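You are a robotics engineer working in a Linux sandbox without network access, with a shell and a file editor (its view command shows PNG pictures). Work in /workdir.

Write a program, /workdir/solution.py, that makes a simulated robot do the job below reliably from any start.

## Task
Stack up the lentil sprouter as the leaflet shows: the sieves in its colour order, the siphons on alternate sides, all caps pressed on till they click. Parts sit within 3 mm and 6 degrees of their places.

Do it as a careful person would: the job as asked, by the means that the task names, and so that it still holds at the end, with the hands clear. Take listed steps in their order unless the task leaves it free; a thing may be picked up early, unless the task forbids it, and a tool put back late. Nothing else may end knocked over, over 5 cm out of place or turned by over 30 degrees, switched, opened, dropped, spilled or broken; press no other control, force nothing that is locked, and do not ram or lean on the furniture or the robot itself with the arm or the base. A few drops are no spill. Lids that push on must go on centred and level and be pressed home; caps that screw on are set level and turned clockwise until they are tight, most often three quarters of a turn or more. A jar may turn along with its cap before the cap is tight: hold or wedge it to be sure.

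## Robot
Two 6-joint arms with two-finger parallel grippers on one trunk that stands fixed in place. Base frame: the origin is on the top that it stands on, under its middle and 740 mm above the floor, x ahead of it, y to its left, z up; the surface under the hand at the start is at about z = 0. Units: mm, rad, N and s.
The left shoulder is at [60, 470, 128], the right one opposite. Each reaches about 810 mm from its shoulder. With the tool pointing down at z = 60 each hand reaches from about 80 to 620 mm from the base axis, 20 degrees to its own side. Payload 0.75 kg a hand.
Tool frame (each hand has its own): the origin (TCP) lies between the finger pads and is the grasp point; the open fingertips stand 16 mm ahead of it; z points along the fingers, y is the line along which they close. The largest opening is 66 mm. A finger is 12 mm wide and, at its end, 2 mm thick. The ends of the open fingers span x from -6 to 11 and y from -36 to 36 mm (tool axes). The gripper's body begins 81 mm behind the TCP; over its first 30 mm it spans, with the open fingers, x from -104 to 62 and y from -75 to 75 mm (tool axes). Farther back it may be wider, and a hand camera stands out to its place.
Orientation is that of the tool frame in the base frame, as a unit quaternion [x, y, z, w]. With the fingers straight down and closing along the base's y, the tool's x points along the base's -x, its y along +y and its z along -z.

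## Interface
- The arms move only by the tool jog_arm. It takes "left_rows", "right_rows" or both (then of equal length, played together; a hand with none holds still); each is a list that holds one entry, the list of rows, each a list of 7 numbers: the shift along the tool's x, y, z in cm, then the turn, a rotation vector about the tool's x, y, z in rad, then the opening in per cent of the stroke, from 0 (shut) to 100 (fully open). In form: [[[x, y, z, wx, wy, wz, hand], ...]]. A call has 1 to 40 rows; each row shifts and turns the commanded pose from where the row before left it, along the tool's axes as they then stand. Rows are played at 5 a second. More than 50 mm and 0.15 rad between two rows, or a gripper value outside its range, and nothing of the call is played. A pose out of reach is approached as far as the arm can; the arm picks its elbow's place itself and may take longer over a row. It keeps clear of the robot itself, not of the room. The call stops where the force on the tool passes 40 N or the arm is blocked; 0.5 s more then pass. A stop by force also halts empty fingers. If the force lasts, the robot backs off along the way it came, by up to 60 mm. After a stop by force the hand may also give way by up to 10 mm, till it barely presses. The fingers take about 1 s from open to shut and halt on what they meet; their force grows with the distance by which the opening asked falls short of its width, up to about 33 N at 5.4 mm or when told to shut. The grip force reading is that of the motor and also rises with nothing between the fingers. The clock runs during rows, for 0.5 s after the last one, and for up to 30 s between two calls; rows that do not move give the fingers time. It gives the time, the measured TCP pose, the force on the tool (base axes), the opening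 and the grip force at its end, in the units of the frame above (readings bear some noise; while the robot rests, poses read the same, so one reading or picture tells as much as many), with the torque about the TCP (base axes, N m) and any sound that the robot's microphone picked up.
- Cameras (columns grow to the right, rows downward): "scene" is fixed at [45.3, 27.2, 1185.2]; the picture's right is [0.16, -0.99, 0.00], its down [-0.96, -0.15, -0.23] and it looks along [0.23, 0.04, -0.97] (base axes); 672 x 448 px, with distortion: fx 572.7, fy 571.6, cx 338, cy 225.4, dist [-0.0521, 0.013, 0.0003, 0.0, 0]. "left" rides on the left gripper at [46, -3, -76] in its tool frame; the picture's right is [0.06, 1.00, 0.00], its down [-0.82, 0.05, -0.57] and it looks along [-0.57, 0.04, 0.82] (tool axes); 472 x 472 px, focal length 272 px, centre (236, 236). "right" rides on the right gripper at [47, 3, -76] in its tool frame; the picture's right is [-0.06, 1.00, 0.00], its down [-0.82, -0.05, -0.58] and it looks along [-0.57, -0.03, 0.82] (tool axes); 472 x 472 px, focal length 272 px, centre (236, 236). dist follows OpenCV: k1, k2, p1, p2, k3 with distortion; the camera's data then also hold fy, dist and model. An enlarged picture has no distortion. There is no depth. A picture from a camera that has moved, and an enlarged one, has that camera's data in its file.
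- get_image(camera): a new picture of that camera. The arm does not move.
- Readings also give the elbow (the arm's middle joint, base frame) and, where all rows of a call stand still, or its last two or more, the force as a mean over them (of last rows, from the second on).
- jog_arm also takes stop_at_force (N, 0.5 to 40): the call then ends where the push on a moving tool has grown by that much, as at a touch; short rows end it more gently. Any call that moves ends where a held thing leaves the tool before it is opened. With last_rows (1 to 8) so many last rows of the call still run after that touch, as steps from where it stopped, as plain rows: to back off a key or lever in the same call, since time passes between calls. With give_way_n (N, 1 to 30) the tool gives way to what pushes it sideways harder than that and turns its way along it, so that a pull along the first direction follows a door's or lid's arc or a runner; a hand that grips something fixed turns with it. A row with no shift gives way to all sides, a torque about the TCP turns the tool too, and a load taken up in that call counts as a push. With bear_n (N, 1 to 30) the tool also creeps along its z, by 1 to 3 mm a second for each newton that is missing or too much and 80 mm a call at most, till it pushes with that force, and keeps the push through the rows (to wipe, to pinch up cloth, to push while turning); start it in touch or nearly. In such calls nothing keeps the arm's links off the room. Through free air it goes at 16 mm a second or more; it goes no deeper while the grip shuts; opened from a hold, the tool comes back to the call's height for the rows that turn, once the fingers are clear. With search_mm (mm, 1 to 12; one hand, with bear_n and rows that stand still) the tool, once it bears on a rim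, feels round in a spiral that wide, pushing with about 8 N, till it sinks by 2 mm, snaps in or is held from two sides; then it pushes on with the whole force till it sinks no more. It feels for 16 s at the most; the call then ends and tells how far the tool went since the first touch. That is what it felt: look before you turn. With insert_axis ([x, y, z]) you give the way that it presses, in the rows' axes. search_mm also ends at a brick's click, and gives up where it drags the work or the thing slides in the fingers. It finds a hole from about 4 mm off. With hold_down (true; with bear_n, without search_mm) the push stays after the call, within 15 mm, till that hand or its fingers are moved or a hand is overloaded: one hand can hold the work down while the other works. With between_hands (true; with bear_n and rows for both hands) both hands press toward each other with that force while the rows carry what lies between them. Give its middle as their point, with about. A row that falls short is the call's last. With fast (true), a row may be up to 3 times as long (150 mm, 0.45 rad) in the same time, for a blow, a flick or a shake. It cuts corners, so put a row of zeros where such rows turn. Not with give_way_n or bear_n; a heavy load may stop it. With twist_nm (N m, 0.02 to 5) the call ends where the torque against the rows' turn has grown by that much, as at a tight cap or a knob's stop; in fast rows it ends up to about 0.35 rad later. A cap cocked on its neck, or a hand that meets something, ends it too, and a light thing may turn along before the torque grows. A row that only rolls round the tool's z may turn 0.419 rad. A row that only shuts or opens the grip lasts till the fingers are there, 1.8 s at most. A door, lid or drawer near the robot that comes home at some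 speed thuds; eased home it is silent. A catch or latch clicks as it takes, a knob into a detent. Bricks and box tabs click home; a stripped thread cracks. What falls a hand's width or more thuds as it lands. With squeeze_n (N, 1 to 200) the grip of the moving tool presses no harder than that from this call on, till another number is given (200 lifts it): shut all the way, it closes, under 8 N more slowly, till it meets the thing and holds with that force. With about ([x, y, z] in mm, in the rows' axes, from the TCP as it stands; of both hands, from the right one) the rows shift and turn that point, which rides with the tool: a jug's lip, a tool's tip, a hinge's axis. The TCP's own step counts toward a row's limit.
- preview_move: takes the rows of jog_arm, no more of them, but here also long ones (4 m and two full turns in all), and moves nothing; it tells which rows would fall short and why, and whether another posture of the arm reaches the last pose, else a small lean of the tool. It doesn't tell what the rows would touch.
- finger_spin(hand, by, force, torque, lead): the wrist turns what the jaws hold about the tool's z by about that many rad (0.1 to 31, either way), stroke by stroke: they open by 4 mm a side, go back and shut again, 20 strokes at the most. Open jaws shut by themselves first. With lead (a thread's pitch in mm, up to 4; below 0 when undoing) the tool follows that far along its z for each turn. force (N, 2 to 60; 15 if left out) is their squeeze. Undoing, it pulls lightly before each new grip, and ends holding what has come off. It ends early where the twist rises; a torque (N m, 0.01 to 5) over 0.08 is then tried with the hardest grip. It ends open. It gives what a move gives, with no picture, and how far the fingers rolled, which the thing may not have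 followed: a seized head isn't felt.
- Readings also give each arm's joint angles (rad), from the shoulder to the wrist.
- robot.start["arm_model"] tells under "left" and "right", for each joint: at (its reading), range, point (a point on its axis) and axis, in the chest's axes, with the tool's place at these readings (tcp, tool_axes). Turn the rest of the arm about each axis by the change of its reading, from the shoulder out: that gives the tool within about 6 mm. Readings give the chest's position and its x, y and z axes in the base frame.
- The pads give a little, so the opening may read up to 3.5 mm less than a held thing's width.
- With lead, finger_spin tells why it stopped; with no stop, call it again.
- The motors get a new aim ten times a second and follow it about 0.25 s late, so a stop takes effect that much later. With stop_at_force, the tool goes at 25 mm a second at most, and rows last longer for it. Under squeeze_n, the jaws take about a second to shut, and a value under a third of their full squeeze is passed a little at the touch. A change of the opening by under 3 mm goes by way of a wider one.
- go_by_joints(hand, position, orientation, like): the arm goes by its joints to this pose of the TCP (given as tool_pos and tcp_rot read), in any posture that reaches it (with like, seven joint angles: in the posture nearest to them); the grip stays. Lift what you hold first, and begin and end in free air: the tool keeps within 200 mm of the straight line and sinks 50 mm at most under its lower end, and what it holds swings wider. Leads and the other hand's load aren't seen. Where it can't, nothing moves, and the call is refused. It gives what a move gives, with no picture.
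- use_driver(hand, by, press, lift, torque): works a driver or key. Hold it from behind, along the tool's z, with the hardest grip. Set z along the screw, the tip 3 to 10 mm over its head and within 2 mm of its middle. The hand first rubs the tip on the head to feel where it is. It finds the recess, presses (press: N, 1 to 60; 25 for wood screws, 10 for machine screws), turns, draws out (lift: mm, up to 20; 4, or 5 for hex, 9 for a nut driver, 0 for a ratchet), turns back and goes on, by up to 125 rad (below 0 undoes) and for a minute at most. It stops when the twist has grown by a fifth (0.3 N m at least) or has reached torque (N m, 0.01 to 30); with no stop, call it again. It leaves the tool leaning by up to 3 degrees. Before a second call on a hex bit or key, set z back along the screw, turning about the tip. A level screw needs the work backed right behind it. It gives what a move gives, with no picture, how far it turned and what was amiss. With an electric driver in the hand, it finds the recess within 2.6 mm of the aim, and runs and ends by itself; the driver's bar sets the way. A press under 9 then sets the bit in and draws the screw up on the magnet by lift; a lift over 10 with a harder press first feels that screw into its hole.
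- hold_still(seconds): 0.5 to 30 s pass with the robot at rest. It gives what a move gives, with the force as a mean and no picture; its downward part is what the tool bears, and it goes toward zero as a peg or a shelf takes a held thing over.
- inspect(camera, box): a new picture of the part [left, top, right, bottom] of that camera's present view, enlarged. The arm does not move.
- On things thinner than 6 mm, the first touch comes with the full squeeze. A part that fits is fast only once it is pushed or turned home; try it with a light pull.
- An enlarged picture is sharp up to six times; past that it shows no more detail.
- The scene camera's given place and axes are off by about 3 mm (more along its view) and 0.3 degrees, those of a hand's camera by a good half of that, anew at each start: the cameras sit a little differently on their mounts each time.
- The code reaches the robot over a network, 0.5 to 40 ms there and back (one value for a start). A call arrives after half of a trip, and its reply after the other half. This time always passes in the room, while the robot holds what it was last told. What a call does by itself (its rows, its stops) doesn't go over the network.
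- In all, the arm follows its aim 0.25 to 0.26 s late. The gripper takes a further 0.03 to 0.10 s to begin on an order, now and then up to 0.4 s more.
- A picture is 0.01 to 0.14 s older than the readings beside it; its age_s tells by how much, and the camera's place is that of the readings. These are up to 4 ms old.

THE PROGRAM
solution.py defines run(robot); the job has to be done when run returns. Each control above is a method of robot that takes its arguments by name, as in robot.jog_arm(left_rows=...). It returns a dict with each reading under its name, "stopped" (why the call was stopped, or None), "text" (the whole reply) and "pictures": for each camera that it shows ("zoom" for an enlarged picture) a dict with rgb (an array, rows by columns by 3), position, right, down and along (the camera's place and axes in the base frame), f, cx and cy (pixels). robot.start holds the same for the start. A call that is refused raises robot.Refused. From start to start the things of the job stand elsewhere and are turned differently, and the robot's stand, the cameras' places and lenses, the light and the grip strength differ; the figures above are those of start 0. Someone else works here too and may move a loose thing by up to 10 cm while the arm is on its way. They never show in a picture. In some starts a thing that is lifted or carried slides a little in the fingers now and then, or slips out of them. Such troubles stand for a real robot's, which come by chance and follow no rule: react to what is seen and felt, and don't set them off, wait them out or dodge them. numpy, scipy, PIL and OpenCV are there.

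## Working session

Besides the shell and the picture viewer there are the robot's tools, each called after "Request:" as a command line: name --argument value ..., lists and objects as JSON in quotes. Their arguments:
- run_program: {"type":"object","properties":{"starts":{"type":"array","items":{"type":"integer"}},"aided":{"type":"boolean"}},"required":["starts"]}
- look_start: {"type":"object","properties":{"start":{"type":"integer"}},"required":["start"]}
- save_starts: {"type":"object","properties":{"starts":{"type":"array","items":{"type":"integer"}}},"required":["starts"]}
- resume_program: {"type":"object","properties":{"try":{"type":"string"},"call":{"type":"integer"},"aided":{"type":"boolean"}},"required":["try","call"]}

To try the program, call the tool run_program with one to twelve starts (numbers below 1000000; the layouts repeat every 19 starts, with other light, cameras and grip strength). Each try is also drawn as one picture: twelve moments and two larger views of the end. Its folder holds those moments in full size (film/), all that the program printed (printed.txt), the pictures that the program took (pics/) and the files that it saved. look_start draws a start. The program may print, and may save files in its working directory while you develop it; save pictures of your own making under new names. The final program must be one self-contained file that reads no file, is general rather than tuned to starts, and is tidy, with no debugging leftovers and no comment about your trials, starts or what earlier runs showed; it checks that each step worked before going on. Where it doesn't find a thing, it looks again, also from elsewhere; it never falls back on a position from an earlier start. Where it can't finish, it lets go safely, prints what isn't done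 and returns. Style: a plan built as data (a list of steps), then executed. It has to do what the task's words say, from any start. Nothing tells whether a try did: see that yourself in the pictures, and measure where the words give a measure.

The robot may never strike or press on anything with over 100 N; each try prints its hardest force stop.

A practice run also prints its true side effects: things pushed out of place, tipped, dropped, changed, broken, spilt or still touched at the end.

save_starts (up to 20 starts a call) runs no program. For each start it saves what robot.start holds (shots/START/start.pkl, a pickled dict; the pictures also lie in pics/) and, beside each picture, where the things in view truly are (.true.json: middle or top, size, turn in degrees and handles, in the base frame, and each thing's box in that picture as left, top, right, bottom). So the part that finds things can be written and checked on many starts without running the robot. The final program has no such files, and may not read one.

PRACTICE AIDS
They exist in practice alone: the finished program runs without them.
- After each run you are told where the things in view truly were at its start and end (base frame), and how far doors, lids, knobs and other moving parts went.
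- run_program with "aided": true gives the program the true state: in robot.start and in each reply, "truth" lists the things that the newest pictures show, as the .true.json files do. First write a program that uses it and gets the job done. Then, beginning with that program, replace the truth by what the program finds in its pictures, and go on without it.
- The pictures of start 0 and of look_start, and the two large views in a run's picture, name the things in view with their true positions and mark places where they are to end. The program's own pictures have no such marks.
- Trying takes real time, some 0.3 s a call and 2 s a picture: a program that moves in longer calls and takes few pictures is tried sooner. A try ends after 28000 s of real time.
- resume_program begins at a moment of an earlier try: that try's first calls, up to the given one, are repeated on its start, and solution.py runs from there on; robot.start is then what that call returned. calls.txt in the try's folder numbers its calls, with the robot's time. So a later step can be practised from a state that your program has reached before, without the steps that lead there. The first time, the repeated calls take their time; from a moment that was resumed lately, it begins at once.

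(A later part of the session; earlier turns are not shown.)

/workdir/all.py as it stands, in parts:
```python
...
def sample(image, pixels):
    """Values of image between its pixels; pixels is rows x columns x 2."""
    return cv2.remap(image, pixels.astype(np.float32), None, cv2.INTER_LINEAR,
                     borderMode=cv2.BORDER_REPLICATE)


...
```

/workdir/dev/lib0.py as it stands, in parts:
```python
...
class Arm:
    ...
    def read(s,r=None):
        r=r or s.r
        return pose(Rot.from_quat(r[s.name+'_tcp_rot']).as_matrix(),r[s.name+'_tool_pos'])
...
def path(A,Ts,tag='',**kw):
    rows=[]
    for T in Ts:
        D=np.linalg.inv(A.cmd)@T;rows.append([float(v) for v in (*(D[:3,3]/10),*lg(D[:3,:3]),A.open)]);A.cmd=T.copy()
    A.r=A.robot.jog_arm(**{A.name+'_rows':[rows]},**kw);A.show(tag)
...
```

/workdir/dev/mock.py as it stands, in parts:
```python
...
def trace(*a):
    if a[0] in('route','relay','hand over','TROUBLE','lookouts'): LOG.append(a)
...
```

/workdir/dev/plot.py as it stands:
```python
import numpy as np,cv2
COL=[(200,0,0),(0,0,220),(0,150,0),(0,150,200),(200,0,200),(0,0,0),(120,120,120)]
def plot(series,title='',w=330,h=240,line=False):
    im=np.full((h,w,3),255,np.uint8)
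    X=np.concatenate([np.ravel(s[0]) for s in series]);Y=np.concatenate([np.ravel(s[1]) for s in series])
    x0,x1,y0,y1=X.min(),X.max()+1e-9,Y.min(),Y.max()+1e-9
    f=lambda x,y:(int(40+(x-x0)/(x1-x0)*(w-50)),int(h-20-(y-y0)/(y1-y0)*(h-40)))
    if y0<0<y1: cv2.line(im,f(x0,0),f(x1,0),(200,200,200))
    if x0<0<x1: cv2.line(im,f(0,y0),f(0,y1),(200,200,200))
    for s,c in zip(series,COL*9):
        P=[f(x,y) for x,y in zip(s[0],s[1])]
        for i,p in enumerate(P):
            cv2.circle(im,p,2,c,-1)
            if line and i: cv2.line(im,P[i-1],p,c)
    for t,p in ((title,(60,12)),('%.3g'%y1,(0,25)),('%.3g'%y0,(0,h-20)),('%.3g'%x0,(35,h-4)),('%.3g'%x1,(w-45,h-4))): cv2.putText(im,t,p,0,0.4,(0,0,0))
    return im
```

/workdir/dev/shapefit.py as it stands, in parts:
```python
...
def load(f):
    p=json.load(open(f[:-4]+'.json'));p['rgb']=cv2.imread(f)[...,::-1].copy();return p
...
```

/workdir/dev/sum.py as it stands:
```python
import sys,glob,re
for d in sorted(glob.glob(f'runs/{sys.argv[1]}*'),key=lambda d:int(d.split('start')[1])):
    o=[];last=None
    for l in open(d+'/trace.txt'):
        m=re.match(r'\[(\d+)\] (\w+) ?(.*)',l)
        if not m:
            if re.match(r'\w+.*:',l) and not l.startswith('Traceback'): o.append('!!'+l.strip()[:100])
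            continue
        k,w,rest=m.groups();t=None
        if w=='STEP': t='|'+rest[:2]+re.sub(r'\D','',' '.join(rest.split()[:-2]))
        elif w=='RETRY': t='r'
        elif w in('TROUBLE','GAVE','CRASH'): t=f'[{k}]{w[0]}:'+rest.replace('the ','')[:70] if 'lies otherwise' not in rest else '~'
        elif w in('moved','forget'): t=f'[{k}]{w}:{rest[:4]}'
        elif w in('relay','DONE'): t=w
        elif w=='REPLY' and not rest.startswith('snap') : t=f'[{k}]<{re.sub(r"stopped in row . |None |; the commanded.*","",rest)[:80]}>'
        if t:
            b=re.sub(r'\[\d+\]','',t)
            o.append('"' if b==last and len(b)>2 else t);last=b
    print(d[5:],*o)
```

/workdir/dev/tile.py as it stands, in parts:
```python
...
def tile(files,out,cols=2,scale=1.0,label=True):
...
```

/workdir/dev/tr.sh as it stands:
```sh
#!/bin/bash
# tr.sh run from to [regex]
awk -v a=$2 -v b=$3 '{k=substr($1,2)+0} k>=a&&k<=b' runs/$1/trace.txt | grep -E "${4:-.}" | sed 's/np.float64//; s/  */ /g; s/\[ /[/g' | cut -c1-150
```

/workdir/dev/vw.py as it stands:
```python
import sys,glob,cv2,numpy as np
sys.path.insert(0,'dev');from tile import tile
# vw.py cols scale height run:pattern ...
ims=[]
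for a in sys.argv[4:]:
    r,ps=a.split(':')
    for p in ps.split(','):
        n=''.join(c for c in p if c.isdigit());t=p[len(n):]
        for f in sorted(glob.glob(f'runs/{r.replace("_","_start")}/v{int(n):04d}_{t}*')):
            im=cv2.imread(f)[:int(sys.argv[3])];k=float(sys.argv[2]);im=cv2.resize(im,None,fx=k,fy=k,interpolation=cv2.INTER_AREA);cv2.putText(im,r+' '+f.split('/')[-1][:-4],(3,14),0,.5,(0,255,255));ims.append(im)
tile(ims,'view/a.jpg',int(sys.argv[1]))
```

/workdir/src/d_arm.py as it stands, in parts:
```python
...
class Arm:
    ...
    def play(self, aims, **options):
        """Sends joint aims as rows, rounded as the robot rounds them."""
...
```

Request:
run_program --starts '[1,2,3,4,5,7,11,12,14]' --aided true

```text
start 1: the program ran to its end; ended at 371 s after 128 calls; force stops 0; side effects: none; picture: runs/018_start1/film.png
truly, at the start (base frame, mm): drip pan middle [358.0, 35.0, 20.0], turned -90.0 degrees; sprouting tray middle [151.0, -112.0, 20.0], turned -78.0 degrees; green seed sieve middle [420.0, 303.0, 9.0], turned -113.0 degrees; sprouting tray middle [185.0, -270.0, 20.0], turned -139.0 degrees; orange seed sieve middle [289.0, 187.0, 9.0], turned -100.0 degrees; sprouting tray middle [376.0, -138.0, 20.0], turned -87.0 degrees; blue seed sieve middle [474.0, 495.0, 9.0], turned -27.0 degrees; sprouting tray middle [358.0, -310.0, 20.0], turned -93.0 degrees; yellow seed sieve middle [445.0, 163.0, 9.0], turned -109.0 degrees; sprouting tray middle [520.0, -161.0, 20.0], turned -92.0 degrees; purple seed sieve middle [337.0, 334.0, 9.0], turned -108.0 degrees; sprouter lid middle [497.0, -348.0, 15.0], turned -69.0 degrees; watering funnel middle [207.0, 13.0, 21.0], turned -85.0 degrees;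 siphon cap middle [168.0, 190.0, 9.0], turned 43.0 degrees; siphon cap middle [208.0, 153.0, 9.0], turned -81.0 degrees; siphon cap middle [236.0, 367.0, 9.0], turned -61.0 degrees
truly, at the end (base frame, mm): drip pan middle [358.0, 34.0, 20.0], turned -90.0 degrees; sprouting tray middle [151.0, -112.0, 20.0], turned -78.0 degrees; green seed sieve middle [357.0, 51.0, 49.0], turned -90.0 degrees; sprouting tray middle [185.0, -270.0, 20.0], turned -139.0 degrees; orange seed sieve middle [289.0, 187.0, 9.0], turned -100.0 degrees; sprouting tray middle [358.0, 35.0, 53.0], turned -90.0 degrees; blue seed sieve middle [474.0, 495.0, 9.0], turned -27.0 degrees; sprouting tray middle [358.0, -310.0, 20.0], turned -93.0 degrees; yellow seed sieve middle [445.0, 163.0, 9.0], turned -109.0 degrees; sprouting tray middle [520.0, -161.0, 20.0], turned -92.0 degrees; purple seed sieve middle [337.0, 334.0, 9.0], turned -108.0 degrees; sprouter lid middle [497.0, -348.0, 15.0], turned -69.0 degrees; watering funnel middle [207.0, 13.0, 21.0], turned -85.0 degrees; siphon cap middle [168.0, 190.0, 9.0], turned 43.0 degrees; siphon cap middle [358.0, -7.0, 50.0], turned 92.0 degrees; siphon cap middle [236.0, 367.0, 9.0], turned -61.0 degrees

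start 2: the program ran to its end; ended at 486 s after 241 calls; force stops 0; side effects: none; picture: runs/018_start2/film.png
truly, at the start (base frame, mm): drip pan middle [393.0, -1.0, 20.0], turned -90.0 degrees; sprouting tray middle [123.0, -83.0, 20.0], turned 76.0 degrees; green seed sieve middle [442.0, 249.0, 9.0], turned -83.0 degrees; sprouting tray middle [185.0, -263.0, 20.0], turned -50.0 degrees; orange seed sieve middle [320.0, 172.0, 9.0], turned -95.0 degrees; sprouting tray middle [414.0, -179.0, 20.0], turned -84.0 degrees; blue seed sieve middle [147.0, 240.0, 9.0], turned 1.0 degrees; sprouting tray middle [426.0, -343.0, 20.0], turned -112.0 degrees; yellow seed sieve middle [474.0, 141.0, 9.0], turned -91.0 degrees; sprouting tray middle [578.0, -276.0, 20.0], turned -75.0 degrees; purple seed sieve middle [326.0, 299.0, 9.0], turned -94.0 degrees; sprouter lid middle [522.0, -439.0, 15.0], turned 59.0 degrees; watering funnel middle [229.0, -10.0, 21.0], turned -71.0 degrees; siphon cap middle [310.0, -134.0, 9.0], turned -52.0 degrees; siphon cap middle [331.0, -101.0, 9.0], turned 162.0 degrees; siphon cap middle [261.0, -138.0, 9.0], turned 136.0 degrees
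truly, at the end (base frame, mm): drip pan middle [393.0, -1.0, 20.0], turned -90.0 degrees; sprouting tray middle [123.0, -83.0, 20.0], turned 76.0 degrees; green seed sieve middle [394.0, 17.0, 49.0], turned -90.0 degrees; sprouting tray middle [394.0, 0.0, 86.0], turned 90.0 degrees; orange seed sieve middle [395.0, -16.0, 82.0], turned 90.0 degrees; sprouting tray middle [394.0, 0.0, 53.0], turned -90.0 degrees; blue seed sieve middle [147.0, 240.0, 9.0], turned 1.0 degrees; sprouting tray middle [426.0, -343.0, 20.0], turned -112.0 degrees; yellow seed sieve middle [474.0, 141.0, 9.0], turned -91.0 degrees; sprouting tray middle [578.0, -276.0, 20.0], turned -75.0 degrees; purple seed sieve middle [326.0, 299.0, 9.0], turned -94.0 degrees; sprouter lid middle [522.0, -439.0, 15.0], turned 59.0 degrees; watering funnel middle [229.0, -10.0, 21.0], turned -71.0 degrees; siphon cap middle [394.0, 42.0, 83.0], turned 78.0 degrees; siphon cap middle [261.0, -138.0, 9.0], turned 136.0 degrees; siphon cap middle [285.0, 436.0, 9.0], turned -141.0 degrees

start 3: the program ran to its end; ended at 378 s after 188 calls; force stops 0; side effects: none; picture: runs/018_start3/film.png
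truly, at the start (base frame, mm): drip pan middle [393.0, 70.0, 20.0], turned -90.0 degrees; sprouting tray middle [268.0, -121.0, 20.0], turned -82.0 degrees; green seed sieve middle [455.0, 306.0, 9.0], turned -97.0 degrees; sprouting tray middle [212.0, -312.0, 20.0], turned -7.0 degrees; orange seed sieve middle [324.0, 192.0, 9.0], turned -117.0 degrees; sprouting tray middle [412.0, -105.0, 20.0], turned -82.0 degrees; blue seed sieve middle [395.0, 474.0, 9.0], turned -143.0 degrees; sprouting tray middle [427.0, -283.0, 20.0], turned -71.0 degrees; yellow seed sieve middle [341.0, 353.0, 9.0], turned 43.0 degrees; sprouting tray middle [542.0, -106.0, 20.0], turned -87.0 degrees; purple seed sieve middle [174.0, 221.0, 9.0], turned 126.0 degrees; sprouter lid middle [545.0, -233.0, 15.0], turned -81.0 degrees; watering funnel middle [238.0, 19.0, 21.0], turned -121.0 degrees; siphon cap middle [226.0, 292.0, 9.0], turned -67.0 degrees; siphon cap middle [363.0, 593.0, 9.0], turned -101.0 degrees; siphon cap middle [244.0, 512.0, 9.0], turned 53.0 degrees
truly, at the end (base frame, mm): drip pan middle [394.0, 69.0, 20.0], turned -90.0 degrees; sprouting tray middle [268.0, -121.0, 20.0], turned -82.0 degrees; green seed sieve middle [394.0, 87.0, 49.0], turned -90.0 degrees; sprouting tray middle [212.0, -312.0, 20.0], turned -7.0 degrees; orange seed sieve middle [394.0, 53.0, 82.0], turned -90.0 degrees; sprouting tray middle [393.0, 69.0, 53.0], turned -90.0 degrees; blue seed sieve middle [395.0, 474.0, 9.0], turned -143.0 degrees; sprouting tray middle [394.0, 70.0, 86.0], turned 90.0 degrees; yellow seed sieve middle [341.0, 353.0, 9.0], turned 43.0 degrees; sprouting tray middle [542.0, -106.0, 20.0], turned -87.0 degrees; purple seed sieve middle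 [174.0, 221.0, 9.0], turned 126.0 degrees; sprouter lid middle [545.0, -233.0, 15.0], turned -81.0 degrees; watering funnel middle [238.0, 19.0, 21.0], turned -121.0 degrees; siphon cap middle [363.0, 593.0, 9.0], turned -101.0 degrees; siphon cap middle [244.0, 512.0, 9.0], turned 53.0 degrees; siphon cap middle [394.0, 112.0, 83.0], turned 109.0 degrees

start 4: the program ran to its end; ended at 475 s after 236 calls; force stops 0; side effects: none; picture: runs/018_start4/film.png
truly, at the start (base frame, mm): drip pan middle [393.0, 70.0, 20.0], turned -90.0 degrees; sprouting tray middle [295.0, -144.0, 20.0], turned -97.0 degrees; green seed sieve middle [454.0, 348.0, 9.0], turned -103.0 degrees; sprouting tray middle [123.0, -269.0, 20.0], turned 167.0 degrees; orange seed sieve middle [176.0, 120.0, 9.0], turned 39.0 degrees; sprouting tray middle [419.0, -121.0, 20.0], turned -99.0 degrees; blue seed sieve middle [494.0, 536.0, 9.0], turned -77.0 degrees; sprouting tray middle [356.0, -293.0, 20.0], turned -118.0 degrees; yellow seed sieve middle [473.0, 220.0, 9.0], turned -90.0 degrees; sprouting tray middle [514.0, -110.0, 20.0], turned -93.0 degrees; purple seed sieve middle [219.0, 474.0, 9.0], turned -166.0 degrees; sprouter lid middle [553.0, -338.0, 15.0], turned 117.0 degrees; watering funnel middle [249.0, 26.0, 21.0], turned -71.0 degrees; siphon cap middle [215.0, 186.0, 9.0], turned -73.0 degrees; siphon cap middle [281.0, 146.0, 9.0], turned 155.0 degrees; siphon cap middle [339.0, -48.0, 9.0], turned 122.0 degrees
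truly, at the end (base frame, mm): drip pan middle [394.0, 70.0, 20.0], turned -90.0 degrees; sprouting tray middle [295.0, -144.0, 20.0], turned -97.0 degrees; green seed sieve middle [393.0, 86.0, 49.0], turned -90.0 degrees; sprouting tray middle [123.0, -269.0, 20.0], turned 167.0 degrees; orange seed sieve middle [394.0, 50.0, 82.0], turned 90.0 degrees; sprouting tray middle [419.0, -121.0, 20.0], turned -99.0 degrees; blue seed sieve middle [494.0, 536.0, 9.0], turned -77.0 degrees; sprouting tray middle [394.0, 69.0, 86.0], turned 90.0 degrees; yellow seed sieve middle [473.0, 220.0, 9.0], turned -90.0 degrees; sprouting tray middle [394.0, 69.0, 53.0], turned -90.0 degrees; purple seed sieve middle [219.0, 474.0, 9.0], turned -166.0 degrees; sprouter lid middle [553.0, -338.0, 15.0], turned 117.0 degrees; watering funnel middle [249.0, 26.0, 21.0], turned -71.0 degrees; siphon cap middle [215.0, 186.0, 9.0], turned -73.0 degrees; siphon cap middle [395.0, 111.0, 83.0], turned -161.0 degrees; siphon cap middle [262.0, 263.0, 9.0], turned 50.0 degrees

start 5: the program ran to its end; ended at 403 s after 200 calls; force stops 0; side effects: none; picture: runs/018_start5/film.png
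truly, at the start (base frame, mm): 
truly, at the end (base frame, mm):

start 7: the program ran to its end; ended at 471 s after 244 calls; force stops 0; side effects: none; picture: runs/018_start7/film.png
truly, at the start (base frame, mm): drip pan middle [393.0, -1.0, 20.0], turned -90.0 degrees; sprouting tray middle [287.0, -182.0, 20.0], turned -97.0 degrees; green seed sieve middle [433.0, 336.0, 9.0], turned 124.0 degrees; sprouting tray middle [129.0, -249.0, 20.0], turned 46.0 degrees; orange seed sieve middle [290.0, 147.0, 9.0], turned -62.0 degrees; sprouting tray middle [427.0, -160.0, 20.0], turned -83.0 degrees; blue seed sieve middle [290.0, 502.0, 9.0], turned 132.0 degrees; sprouting tray middle [339.0, -403.0, 20.0], turned 42.0 degrees; yellow seed sieve middle [479.0, 127.0, 9.0], turned -58.0 degrees; sprouting tray middle [537.0, -220.0, 20.0], turned -87.0 degrees; purple seed sieve middle [337.0, 403.0, 9.0], turned -54.0 degrees; sprouter lid middle [596.0, -368.0, 15.0], turned -150.0 degrees; watering funnel middle [268.0, -21.0, 21.0], turned -90.0 degrees; siphon cap middle [212.0, -120.0, 9.0], turned -62.0 degrees; siphon cap middle [349.0, 197.0, 9.0], turned 59.0 degrees; siphon cap middle [153.0, 79.0, 9.0], turned -49.0 degrees
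truly, at the end (base frame, mm): drip pan middle [393.0, -1.0, 20.0], turned -90.0 degrees; sprouting tray middle [393.0, -1.0, 53.0], turned -90.0 degrees; green seed sieve middle [392.0, 16.0, 49.0], turned 90.0 degrees; sprouting tray middle [129.0, -249.0, 20.0], turned 46.0 degrees; orange seed sieve middle [393.0, -19.0, 82.0], turned -90.0 degrees; sprouting tray middle [393.0, -1.0, 86.0], turned 90.0 degrees; blue seed sieve middle [290.0, 502.0, 9.0], turned 132.0 degrees; sprouting tray middle [339.0, -403.0, 20.0], turned 42.0 degrees; yellow seed sieve middle [479.0, 127.0, 9.0], turned -58.0 degrees; sprouting tray middle [537.0, -220.0, 20.0], turned -87.0 degrees; purple seed sieve middle [337.0, 403.0, 9.0], turned -54.0 degrees; sprouter lid middle [596.0, -368.0, 15.0], turned -150.0 degrees; watering funnel middle [268.0, -21.0, 21.0], turned -90.0 degrees; siphon cap middle [349.0, 197.0, 9.0], turned 59.0 degrees; siphon cap middle [153.0, 79.0, 9.0], turned -49.0 degrees; siphon cap middle [393.0, 41.0, 83.0], turned 163.0 degrees

start 11: the program ran to its end; ended at 394 s after 189 calls; force stops 0; side effects: none; picture: runs/018_start11/film.png
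truly, at the start (base frame, mm): 
truly, at the end (base frame, mm):

start 12: the program ran to its end; ended at 390 s after 185 calls; force stops 0; side effects: none; picture: runs/018_start12/film.png
truly, at the start (base frame, mm): 
truly, at the end (base frame, mm):

start 14: the program ran to its end; ended at 402 s after 206 calls; force stops 0; side effects: none; picture: runs/018_start14/film.png
truly, at the start (base frame, mm): 
truly, at the end (base frame, mm):
```

```bash
cd /workdir; python3 dev/sum.py 018
```

```text
018_start1 |tr1 |gr |si1 r [118]T:left arm stopped short [119]T:no arm can bring siphon cap to its place " " " " " [124]G:UP no arm can bring siphon cap to its place
018_start2 [18]forget:lid  |tr1 |gr ~ |si1 |tr2 |or [142]forget:oran [142]T:orange sieve is not where it was seen ~ [173]moved:oran [181]T:orange sieve does not sit level in its place |si2 DONE
018_start3 |tr1 |gr [63]moved:gree " |si1 |tr2 |or [144]moved:oran " " " |si2 [174]moved:siph DONE
018_start4 [13]forget:siph [13]forget:yell [17]forget:siph [17]forget:oran [24]forget:lid  [24]forget:siph " " [46]forget:yell |tr1 [71]moved:tray [79]T:tray does not sit level in its place |gr |si1 |tr2 |or |si2 DONE
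018_start5 |tr1 |gr ~ |si1 |tr2 |or ~ [145]moved:oran " r [165]moved:oran |si2 DONE
018_start7 |tr1 [78]moved:tray |gr ~ |si1 |tr2 |or ~ [184]moved:oran " r [190]moved:oran " " |si2 [224]moved:siph DONE
018_start11 |tr1 [45]moved:tray |gr ~ |si1 |tr2 |or |si2 DONE
018_start12 |tr1 [40]moved:drip |gr |si1 |tr2 |or [155]moved:oran |si2 [171]moved:siph DONE
018_start14 |tr1 |gr ~ |si1 |tr2 [117]forget:tray [117]T:tray is not where it was seen |or [170]moved:oran |si2 DONE
```

```bash
cd /workdir && cat > dev/errs.py <<'E'
import sys,glob,re,numpy as np
np.set_printoptions(precision=2,suppress=True,linewidth=200)
E={};M={}
for d in sorted(glob.glob(f'runs/{sys.argv[1]}*')):
    L=open(d+'/trace.txt').read().splitlines()
    for i,l in enumerate(L):
        if ' STEP ' in l: what=[w for w in('tray','sieve','siphon','lid','funnel','vent') if w in l][0]
        if ' misfit ' in l:
            v=[np.array(x.split(),float) for x in re.findall(r'\[([-\d. e]+)\]',l)[1:]]
            tag='aim' if ' look ' in L[i-1] and ' settle ' in L[i+1] else L[i-1].split()[1]
            if tag in('aim','touch','end','look'):
                M.setdefault((what,tag),[]).append(v[0])
                if len(v)>1: E.setdefault((what,tag),[]).append(v[1])
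for k in sorted(M):
    e=np.array(E.get(k,[[0,0,0]]));m=np.array(M[k])
    print(*k,len(e),'err mean',e.mean(0),'sd',e.std(0),'max',abs(e).max(0),*(['| misfit sd',m.std(0),'z',m[:,2].mean().round(1)] if k[1] in('end','touch') else []))
E
python3 dev/errs.py 018; dev/tr.sh 018_start1 98 120; grep -h press runs/018*/trace.txt
```

```text
sieve aim 11 err mean [-0.31  0.01  1.61] sd [0.47 0.41 1.54] max [1.17 0.78 4.72]
sieve end 10 err mean [0.71 0.37 0.51] sd [0.99 0.64 1.33] max [2.6  1.04 2.98] | misfit sd [0.88 1.25 1.23 1.06 0.7  0.25] z 0.0
sieve look 11 err mean [0.62 0.6  0.73] sd [0.84 1.54 1.36] max [2.65 3.74 3.71]
sieve touch 21 err mean [ 0.4  -0.    1.42] sd [0.65 0.92 2.29] max [ 1.57  2.2  10.18] | misfit sd [ 0.8   2.27 11.87  1.62  1.07  0.34] z 12.6
siphon aim 9 err mean [-0.43  0.79 -0.  ] sd [0.79 0.91 0.88] max [1.88 2.08 1.4 ]
siphon look 9 err mean [ 0.67  0.48 -0.19] sd [0.82 0.55 0.55] max [2.38 1.6  0.83]
siphon touch 9 err mean [ 0.69 -0.49 -0.48] sd [0.74 1.09 0.7 ] max [1.94 2.67 1.69] | misfit sd [1.07 1.39 2.66 0.75 0.27 0.14] z 1.4
tray aim 10 err mean [ 0.54  0.18 -0.68] sd [1.15 0.43 1.71] max [3.56 0.76 5.64]
tray end 10 err mean [ 0.46  0.38 -0.26] sd [0.94 0.55 1.55] max [2.7  1.34 4.43] | misfit sd [0.68 0.63 0.93 0.31 1.31 0.25] z -0.3
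tray look 10 err mean [ 0.78 -0.2  -0.29] sd [1.04 0.85 0.63] max [2.72 1.68 1.98]
tray touch 10 err mean [ 0.4   0.03 -0.43] sd [1.2  0.35 1.65] max [3.7  0.49 4.94] | misfit sd [0.31 0.5  0.78 0.22 0.44 0.19] z 0.2
[98] look H sipho 0.80/0.62 tray 0.80/0.79
[98] misfit [-1.78 -1.13 25.28 -0.09 0.04 -0.32] 25.3 err [-1.88 1.88 -1.4 ] tilt 1
[99] settle [0.1 0.05 1.22]
[99] misfit [-0.07 -0.06 14.78 -0.08 -0.1 -0.23] 14.8 err [-2.19 1.95 -0.9 ] tilt 1
[100] misfit [1.53 -3.36 10.57 -1.32 -0.79 0.1 ] 10.8 err [-1.7 0.85 -1.11] tilt 3
[102] own H sipho 1.00/0.46
[103] touch H sipho 0.92/0.52
[103] misfit [3.41 -3.09 12.06 2.37 -0.24 0.05] 12.4 err [0.27 0.53 -0.64] tilt 3
[103] misfit [3.41 -3.09 12.06 2.37 -0.24 0.05] 12.4 err [0.27 0.53 -0.64] tilt 3
[103] RETRY [0. 0. 0.]
[105] own H sipho 1.00/0.56
[106] look H sipho 0.85/0.65 tray 0.79/0.83
[106] misfit [4.83 -4.05 29.24 3.61 -0.09 -0.35] 29.7 err [-0.21 0.38 0.54] tilt 3
[109] look H sipho 0.82/0.80 tray 0.82/0.75
[109] misfit [1.42 -1.07 26.59 0.12 0.15 0.04] 26.6 err [-1.59 -0.09 0.91] tilt 1
[110] settle [-0.23 0.22 0.09]
[110] misfit [0.26 -0.29 15.9 -0.38 -0.17 0. ] 16.0 err [-1.8 -0.23 1.22] tilt 1
[111] misfit [-0.75 -3.84 9.72 -1.06 -0.36 -0.14] 9.9 err [-1.85 -0.68 0.04] tilt 12
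[113] own H sipho 1.00/0.74
[114] touch H sipho 0.54/0.31
[114] misfit [1.93 -2.42 1.25 1.01 0.25 -0.2 ] 1.4 err [1.94 -1.59 0.57] tilt 13
[115] press 14 None [-3.4, 6.2, 17.0]
[115] misfit [-0.05 -1.94 -0.21 0.72 0.01 0.05] -0.1 err [-1.08 -1.05 -0.89] tilt 11
[116] REPLY snap None
[116] press 22 snap [-6.2, 8.0, 23.9]
[116] misfit [0.91 -4.17 -4. -0.11 -0.65 0.01] -3.9 err [0.77 -4.16 -3.68] tilt 5
[118] TROUBLE the left arm stopped short
[119] route siphon cap [351.76 -26.64 35.82] inf None
[119] TROUBLE no arm can bring the siphon cap to its place
[120] route siphon cap [351.76 -26.64 35.82] inf None
[120] TROUBLE no arm can bring the siphon cap to its place
[115] press 14 None [-3.4, 6.2, 17.0]
[116] press 22 snap [-6.2, 8.0, 23.9]
[103] press 14 snap [1.6, -1.8, 18.4]
[198] press 14 snap [2.3, -5.3, 16.8]
[102] press 14 None [-1.9, 4.7, 15.3]
[103] press 22 snap [-3.7, 7.6, 26.3]
[152] press 14 snap [-1.3, 2.9, 18.8]
[228] press 14 snap [1.6, -4.9, 16.6]
[235] press 14 snap [3.2, -4.6, 19.2]
```

```bash
cd /workdir && dev/tr.sh 018_start4 60 80; python3 dev/vw.py 3 0.7 720 018_4:65,67,68,70,71,75,76,79 018_1:95,98 ; sed -n 116,119p runs/018_start1/calls.txt; python3 -c "
import pickle
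L=pickle.load(open('runs/018_start1/log.pkl','rb'))
for k in (115,116,117,118): print(L[k][2]['left_tool_pos'],L[k][2]['left_force'],L[k][2]['stopped'],[(a,b) for a,b in L[k][2].items() if 'reach' in a or 'bear' in a or 'went' in a])
print(L[116][2]['text'][:300])"
```

```text
[61] take H tray 0.93/0.44
[62] settle [-0.95 -0.29 -0.58]
[63] gap 2.2
[64] lookouts [(-90, (0.7)), (-15, np.float64(0.3))]
[66] base H drip 0.78/0.86
[68] look H tray 0.54/0.95 drip 0.77/0.59
[68] misfit [2.28 -1.67 27.54 -0.48 1.27 -0.5 ] 28.9 err [2.72 -1.5 -0.46] tilt 1
[71] moved tray 0.5494661422110613
[71] look H tray 0.69/0.96 drip 0.76/0.47
[71] misfit [0.88 -0.52 8.36 -0.58 -0.91 0.05] 9.6 err [3.56 -0.31 -5.64] tilt 1
[72] settle [-0.09 -1.13 0.35]
[73] settle [0.01 0.23 0.35]
[73] misfit [-0.41 -0.27 9.57 -0.07 0.36 0.18] 9.9 err [3.71 -0.24 -5.43] tilt 0
[74] misfit [0.24 1.16 4.33 0.34 -0.47 0.18] 5.0 err [4.08 -0.96 -5.67] tilt 1
[76] touch H tray 0.72/0.97
[76] misfit [-0.3 0.69 2.06 0.19 -0.02 0.06] 2.3 err [3.7 -0.38 -4.94] tilt 0
[79] end H tray 0.73/0.99
[79] misfit [-1.26 1.44 -0.34 0.27 5.6 -0.35] 4.0 err [2.7 1.34 -4.43] tilt 5
[79] TROUBLE the tray does not sit level in its place
[80] route tray [389.47 79.14 32.71] 0.7687308477224707 ('left', (8, (0.0)))
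116 240.0 s jog_arm
117 241.5 s jog_arm
118 243.3 s jog_arm
119 245.2 s jog_arm
[357.2, -8.2, 61.8] [-3.4, 6.2, 17.0] None []
[358.0, -10.1, 58.0] [-6.2, 8.0, 23.9] None []
[358.2, -10.4, 57.8] [-5.7, 9.8, 24.8] None []
[358.0, -10.3, 58.3] [2.1, -2.5, 0.2] None [('left hand out of reach, approached as far as the arm can', "row 1 (row 1: the arm can't take that pose from this posture; short by 0.0 mm and 0.052 rad)")]
time: 240.0
left_tool_pos: [358.0, -10.1, 58.0]
left_tcp_rot: [0.7, -0.68, 0.164, 0.141]
left_force: [-6.2, 8.0, 23.9]
left_mean force: [-5.62, 8.28, 21.71]
left_ft_torque: [0.36, 0.3, -0.13]
left_finger_gap: 13.1
left_grip_force: 32.9
left_joint angles: [0.937, 0.569, 0.0, 1.375, 0.3, 0.838, 2.375]
```

View /workdir/view/a.jpg

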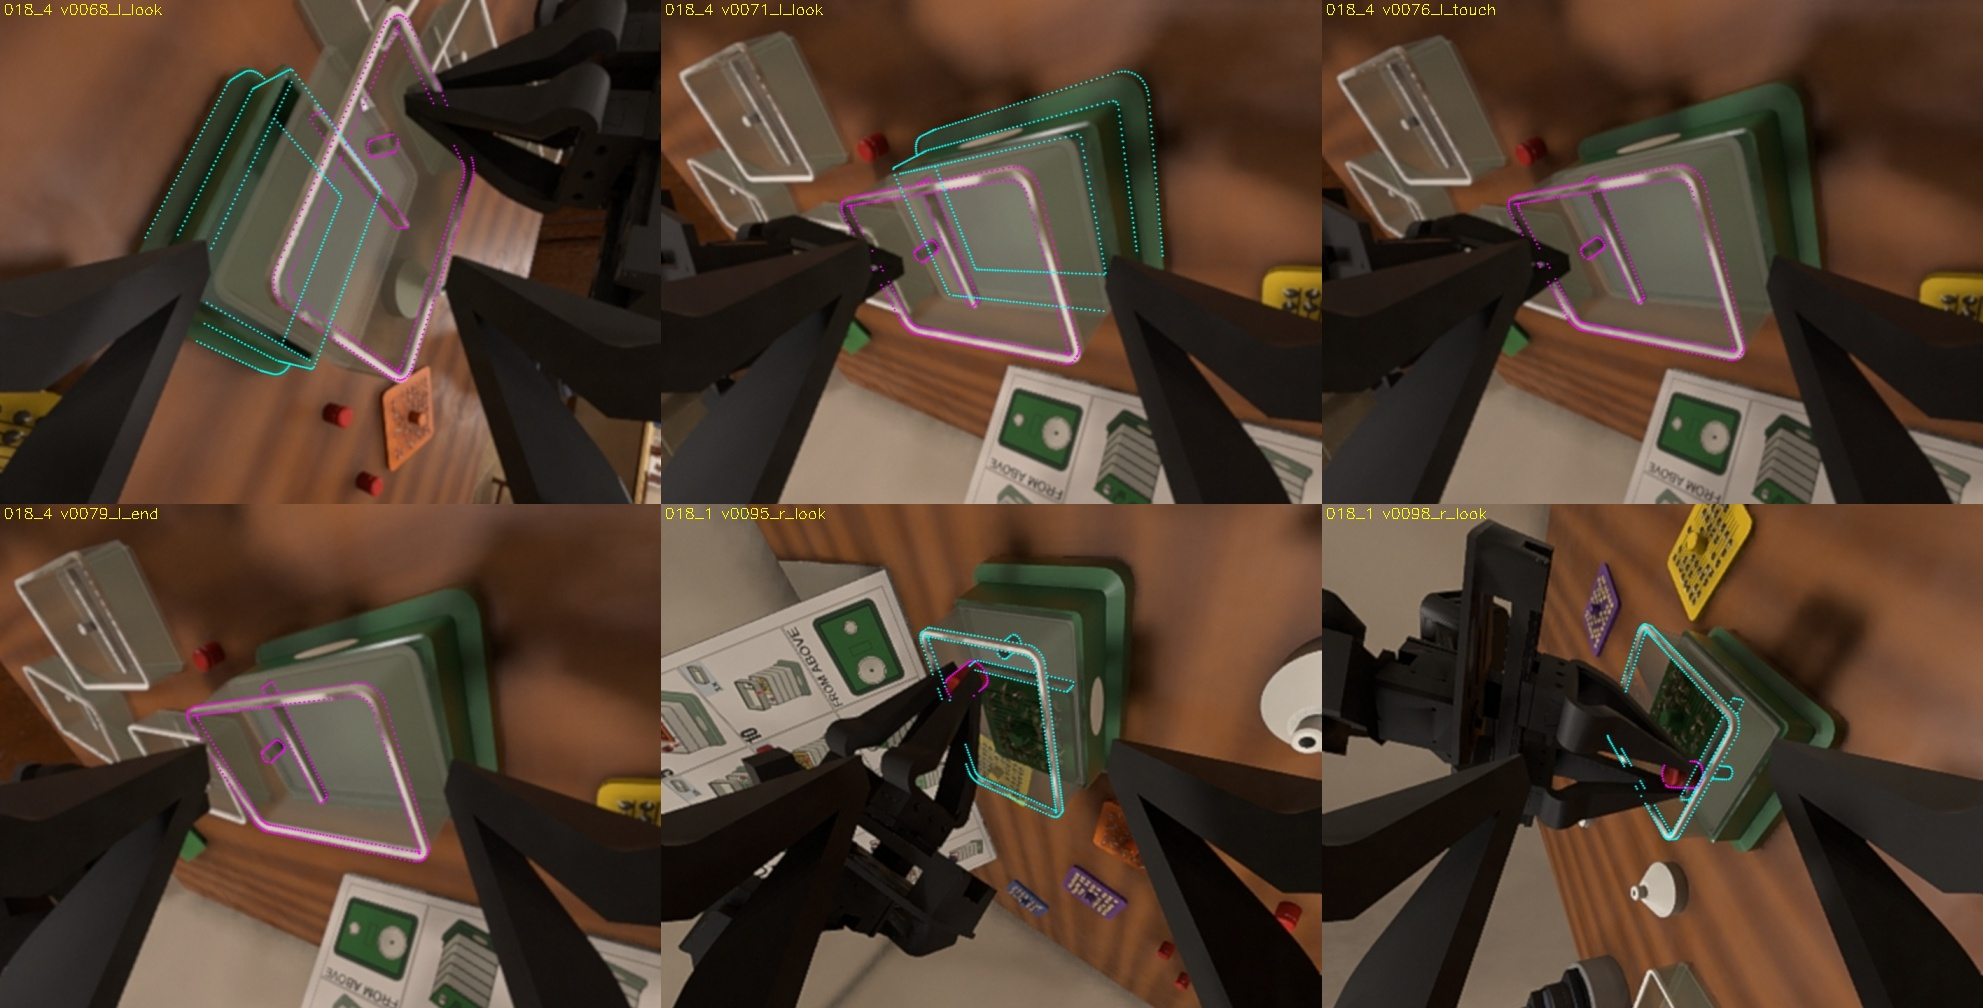

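```bash
cd /workdir && ls runs/018_start4/pics | grep -E '^0(67|68|69|70|71|72)'; python3 - <<'E'
import sys,glob,cv2,re
sys.path.insert(0,'dev');from tile import tile
ims=[]
for r in (4,1,2,3,7,11):
    ks=[int(re.match(r'\[(\d+)',l)[1]) for l in open(f'runs/018_start{r}/trace.txt') if 'look H tray' in l]
    k=ks[-1] if r!=4 else ks[1]
    f=min(glob.glob(f'runs/018_start{r}/pics/*.png'),key=lambda f:abs(int(f.split('/')[-1].split('_')[0])-k-.9))
    im=cv2.imread(f)[10:270,90:350];ims.append(cv2.resize(im,None,fx=2.5,fy=2.5,interpolation=cv2.INTER_CUBIC))
tile(ims,'view/a.jpg',3)
E
```

```text
068_right.json
068_right.png
070_right.json
070_right.png
```

View /workdir/view/a.jpg

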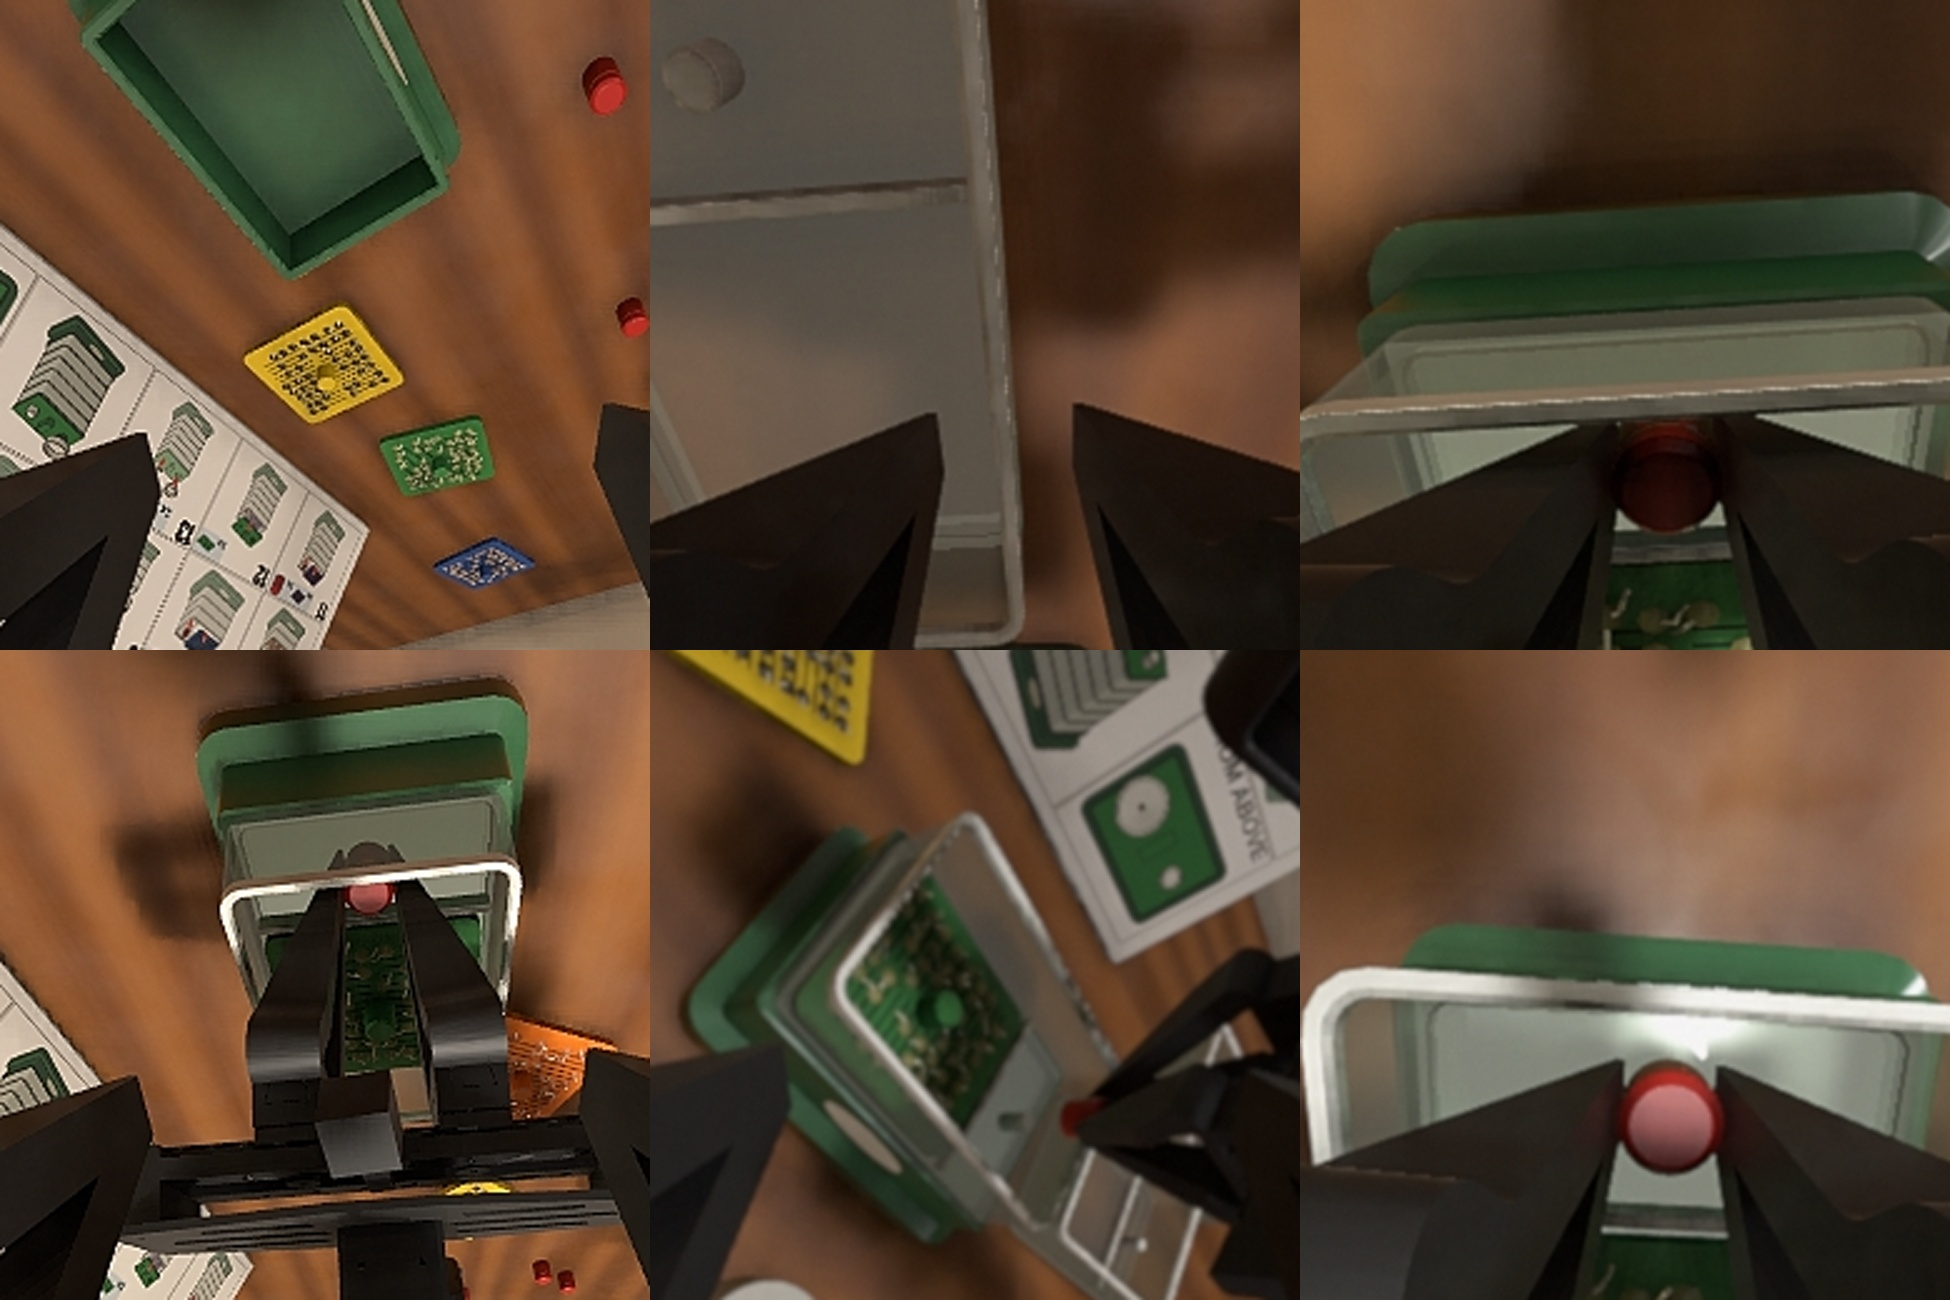

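```bash
cd /workdir && ls shots | wc -l && cat > dev/b1.py <<'E'
exec(open('dev/play.py').read())
from plot import plot
from scipy.ndimage import gaussian_filter as G, maximum_filter
def esf(rgb):
    g=rgb.astype(np.float32).mean(2)
    gy,gx=np.gradient(G(g,1.5));m=np.hypot(gx,gy);m[:8]=m[-8:]=0;m[:,:8]=m[:,-8:]=0
    ys,xs=np.nonzero(m>np.percentile(m,98));n=np.c_[gx[ys,xs],gy[ys,xs]]/m[ys,xs,None];p=np.c_[xs,ys]
    s=np.arange(-6,6.1,.25);L=sample(g,p[:,None]+s[:,None]*n[:,None]);d=np.diff(L,axis=1);c=(d*(s[1:]-.125)).sum(1)/d.sum(1)
    ok=(abs(c)<.3)&(abs(L[:,0]-L[:,8])<3)&(abs(L[:,-1]-L[:,-9])<3)
    d=d[ok]/d[ok].sum(1)[:,None]*4
    noise=np.median(abs(g-cv2.blur(g,(3,3))))/.6745/.94
    return s[1:]-.125,np.median(d,0),noise
def quick(rgb):
    g=rgb.astype(np.float32).mean(2)
    a,b=(np.hypot(*np.gradient(cv2.GaussianBlur(g,(0,0),s))) for s in(.01,2))
    st=b>np.percentile(b,99)
    return np.percentile(a[st]/b[st],90)
if __name__=='__main__':
  S={'left':[],'right':[],'scene':[]};R=[]
  for d in sorted(glob.glob('shots/*'),key=lambda d:int(d[6:])):
    st=pickle.load(open(d+'/start.pkl','rb'))
    for c in S:
        s,e,n=esf(st['pictures'][c]['rgb'])
        if np.isfinite(e).all(): S[c].append((s,e));R.append((c,int(d[6:]),.399/e.max(),n,quick(st['pictures'][c]['rgb'])))
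  tile([plot(S[c],c,500,400,True) for c in S]+[plot([([r[2] for r in R if r[0]==c],[r[k] for r in R if r[0]==c]) for c in S],t,500,400) for k,t in((3,'noise'),(4,'quick'))],'view/a.jpg',3)
  print([(r[0][0],r[1],round(r[2],2)) for r in R if r[2]>1.0])
E
OMP_NUM_THREADS=1 python3 dev/b1.py 2>&1 | sed 's/np.float..//g'
```

```text
38
/workdir/dev/b1.py:8: RuntimeWarning: divide by zero encountered in divide
  s=np.arange(-6,6.1,.25);L=sample(g,p[:,None]+s[:,None]*n[:,None]);d=np.diff(L,axis=1);c=(d*(s[1:]-.125)).sum(1)/d.sum(1)
[('l', 7, (1.08)), ('r', 8, (1.04)), ('l', 9, (1.01)), ('r', 18, (1.08)), ('r', 20, (1.05)), ('l', 23, (1.05)), ('r', 31, (1.01)), ('r', 33, (1.1)), ('l', 36, (1.05))]
```

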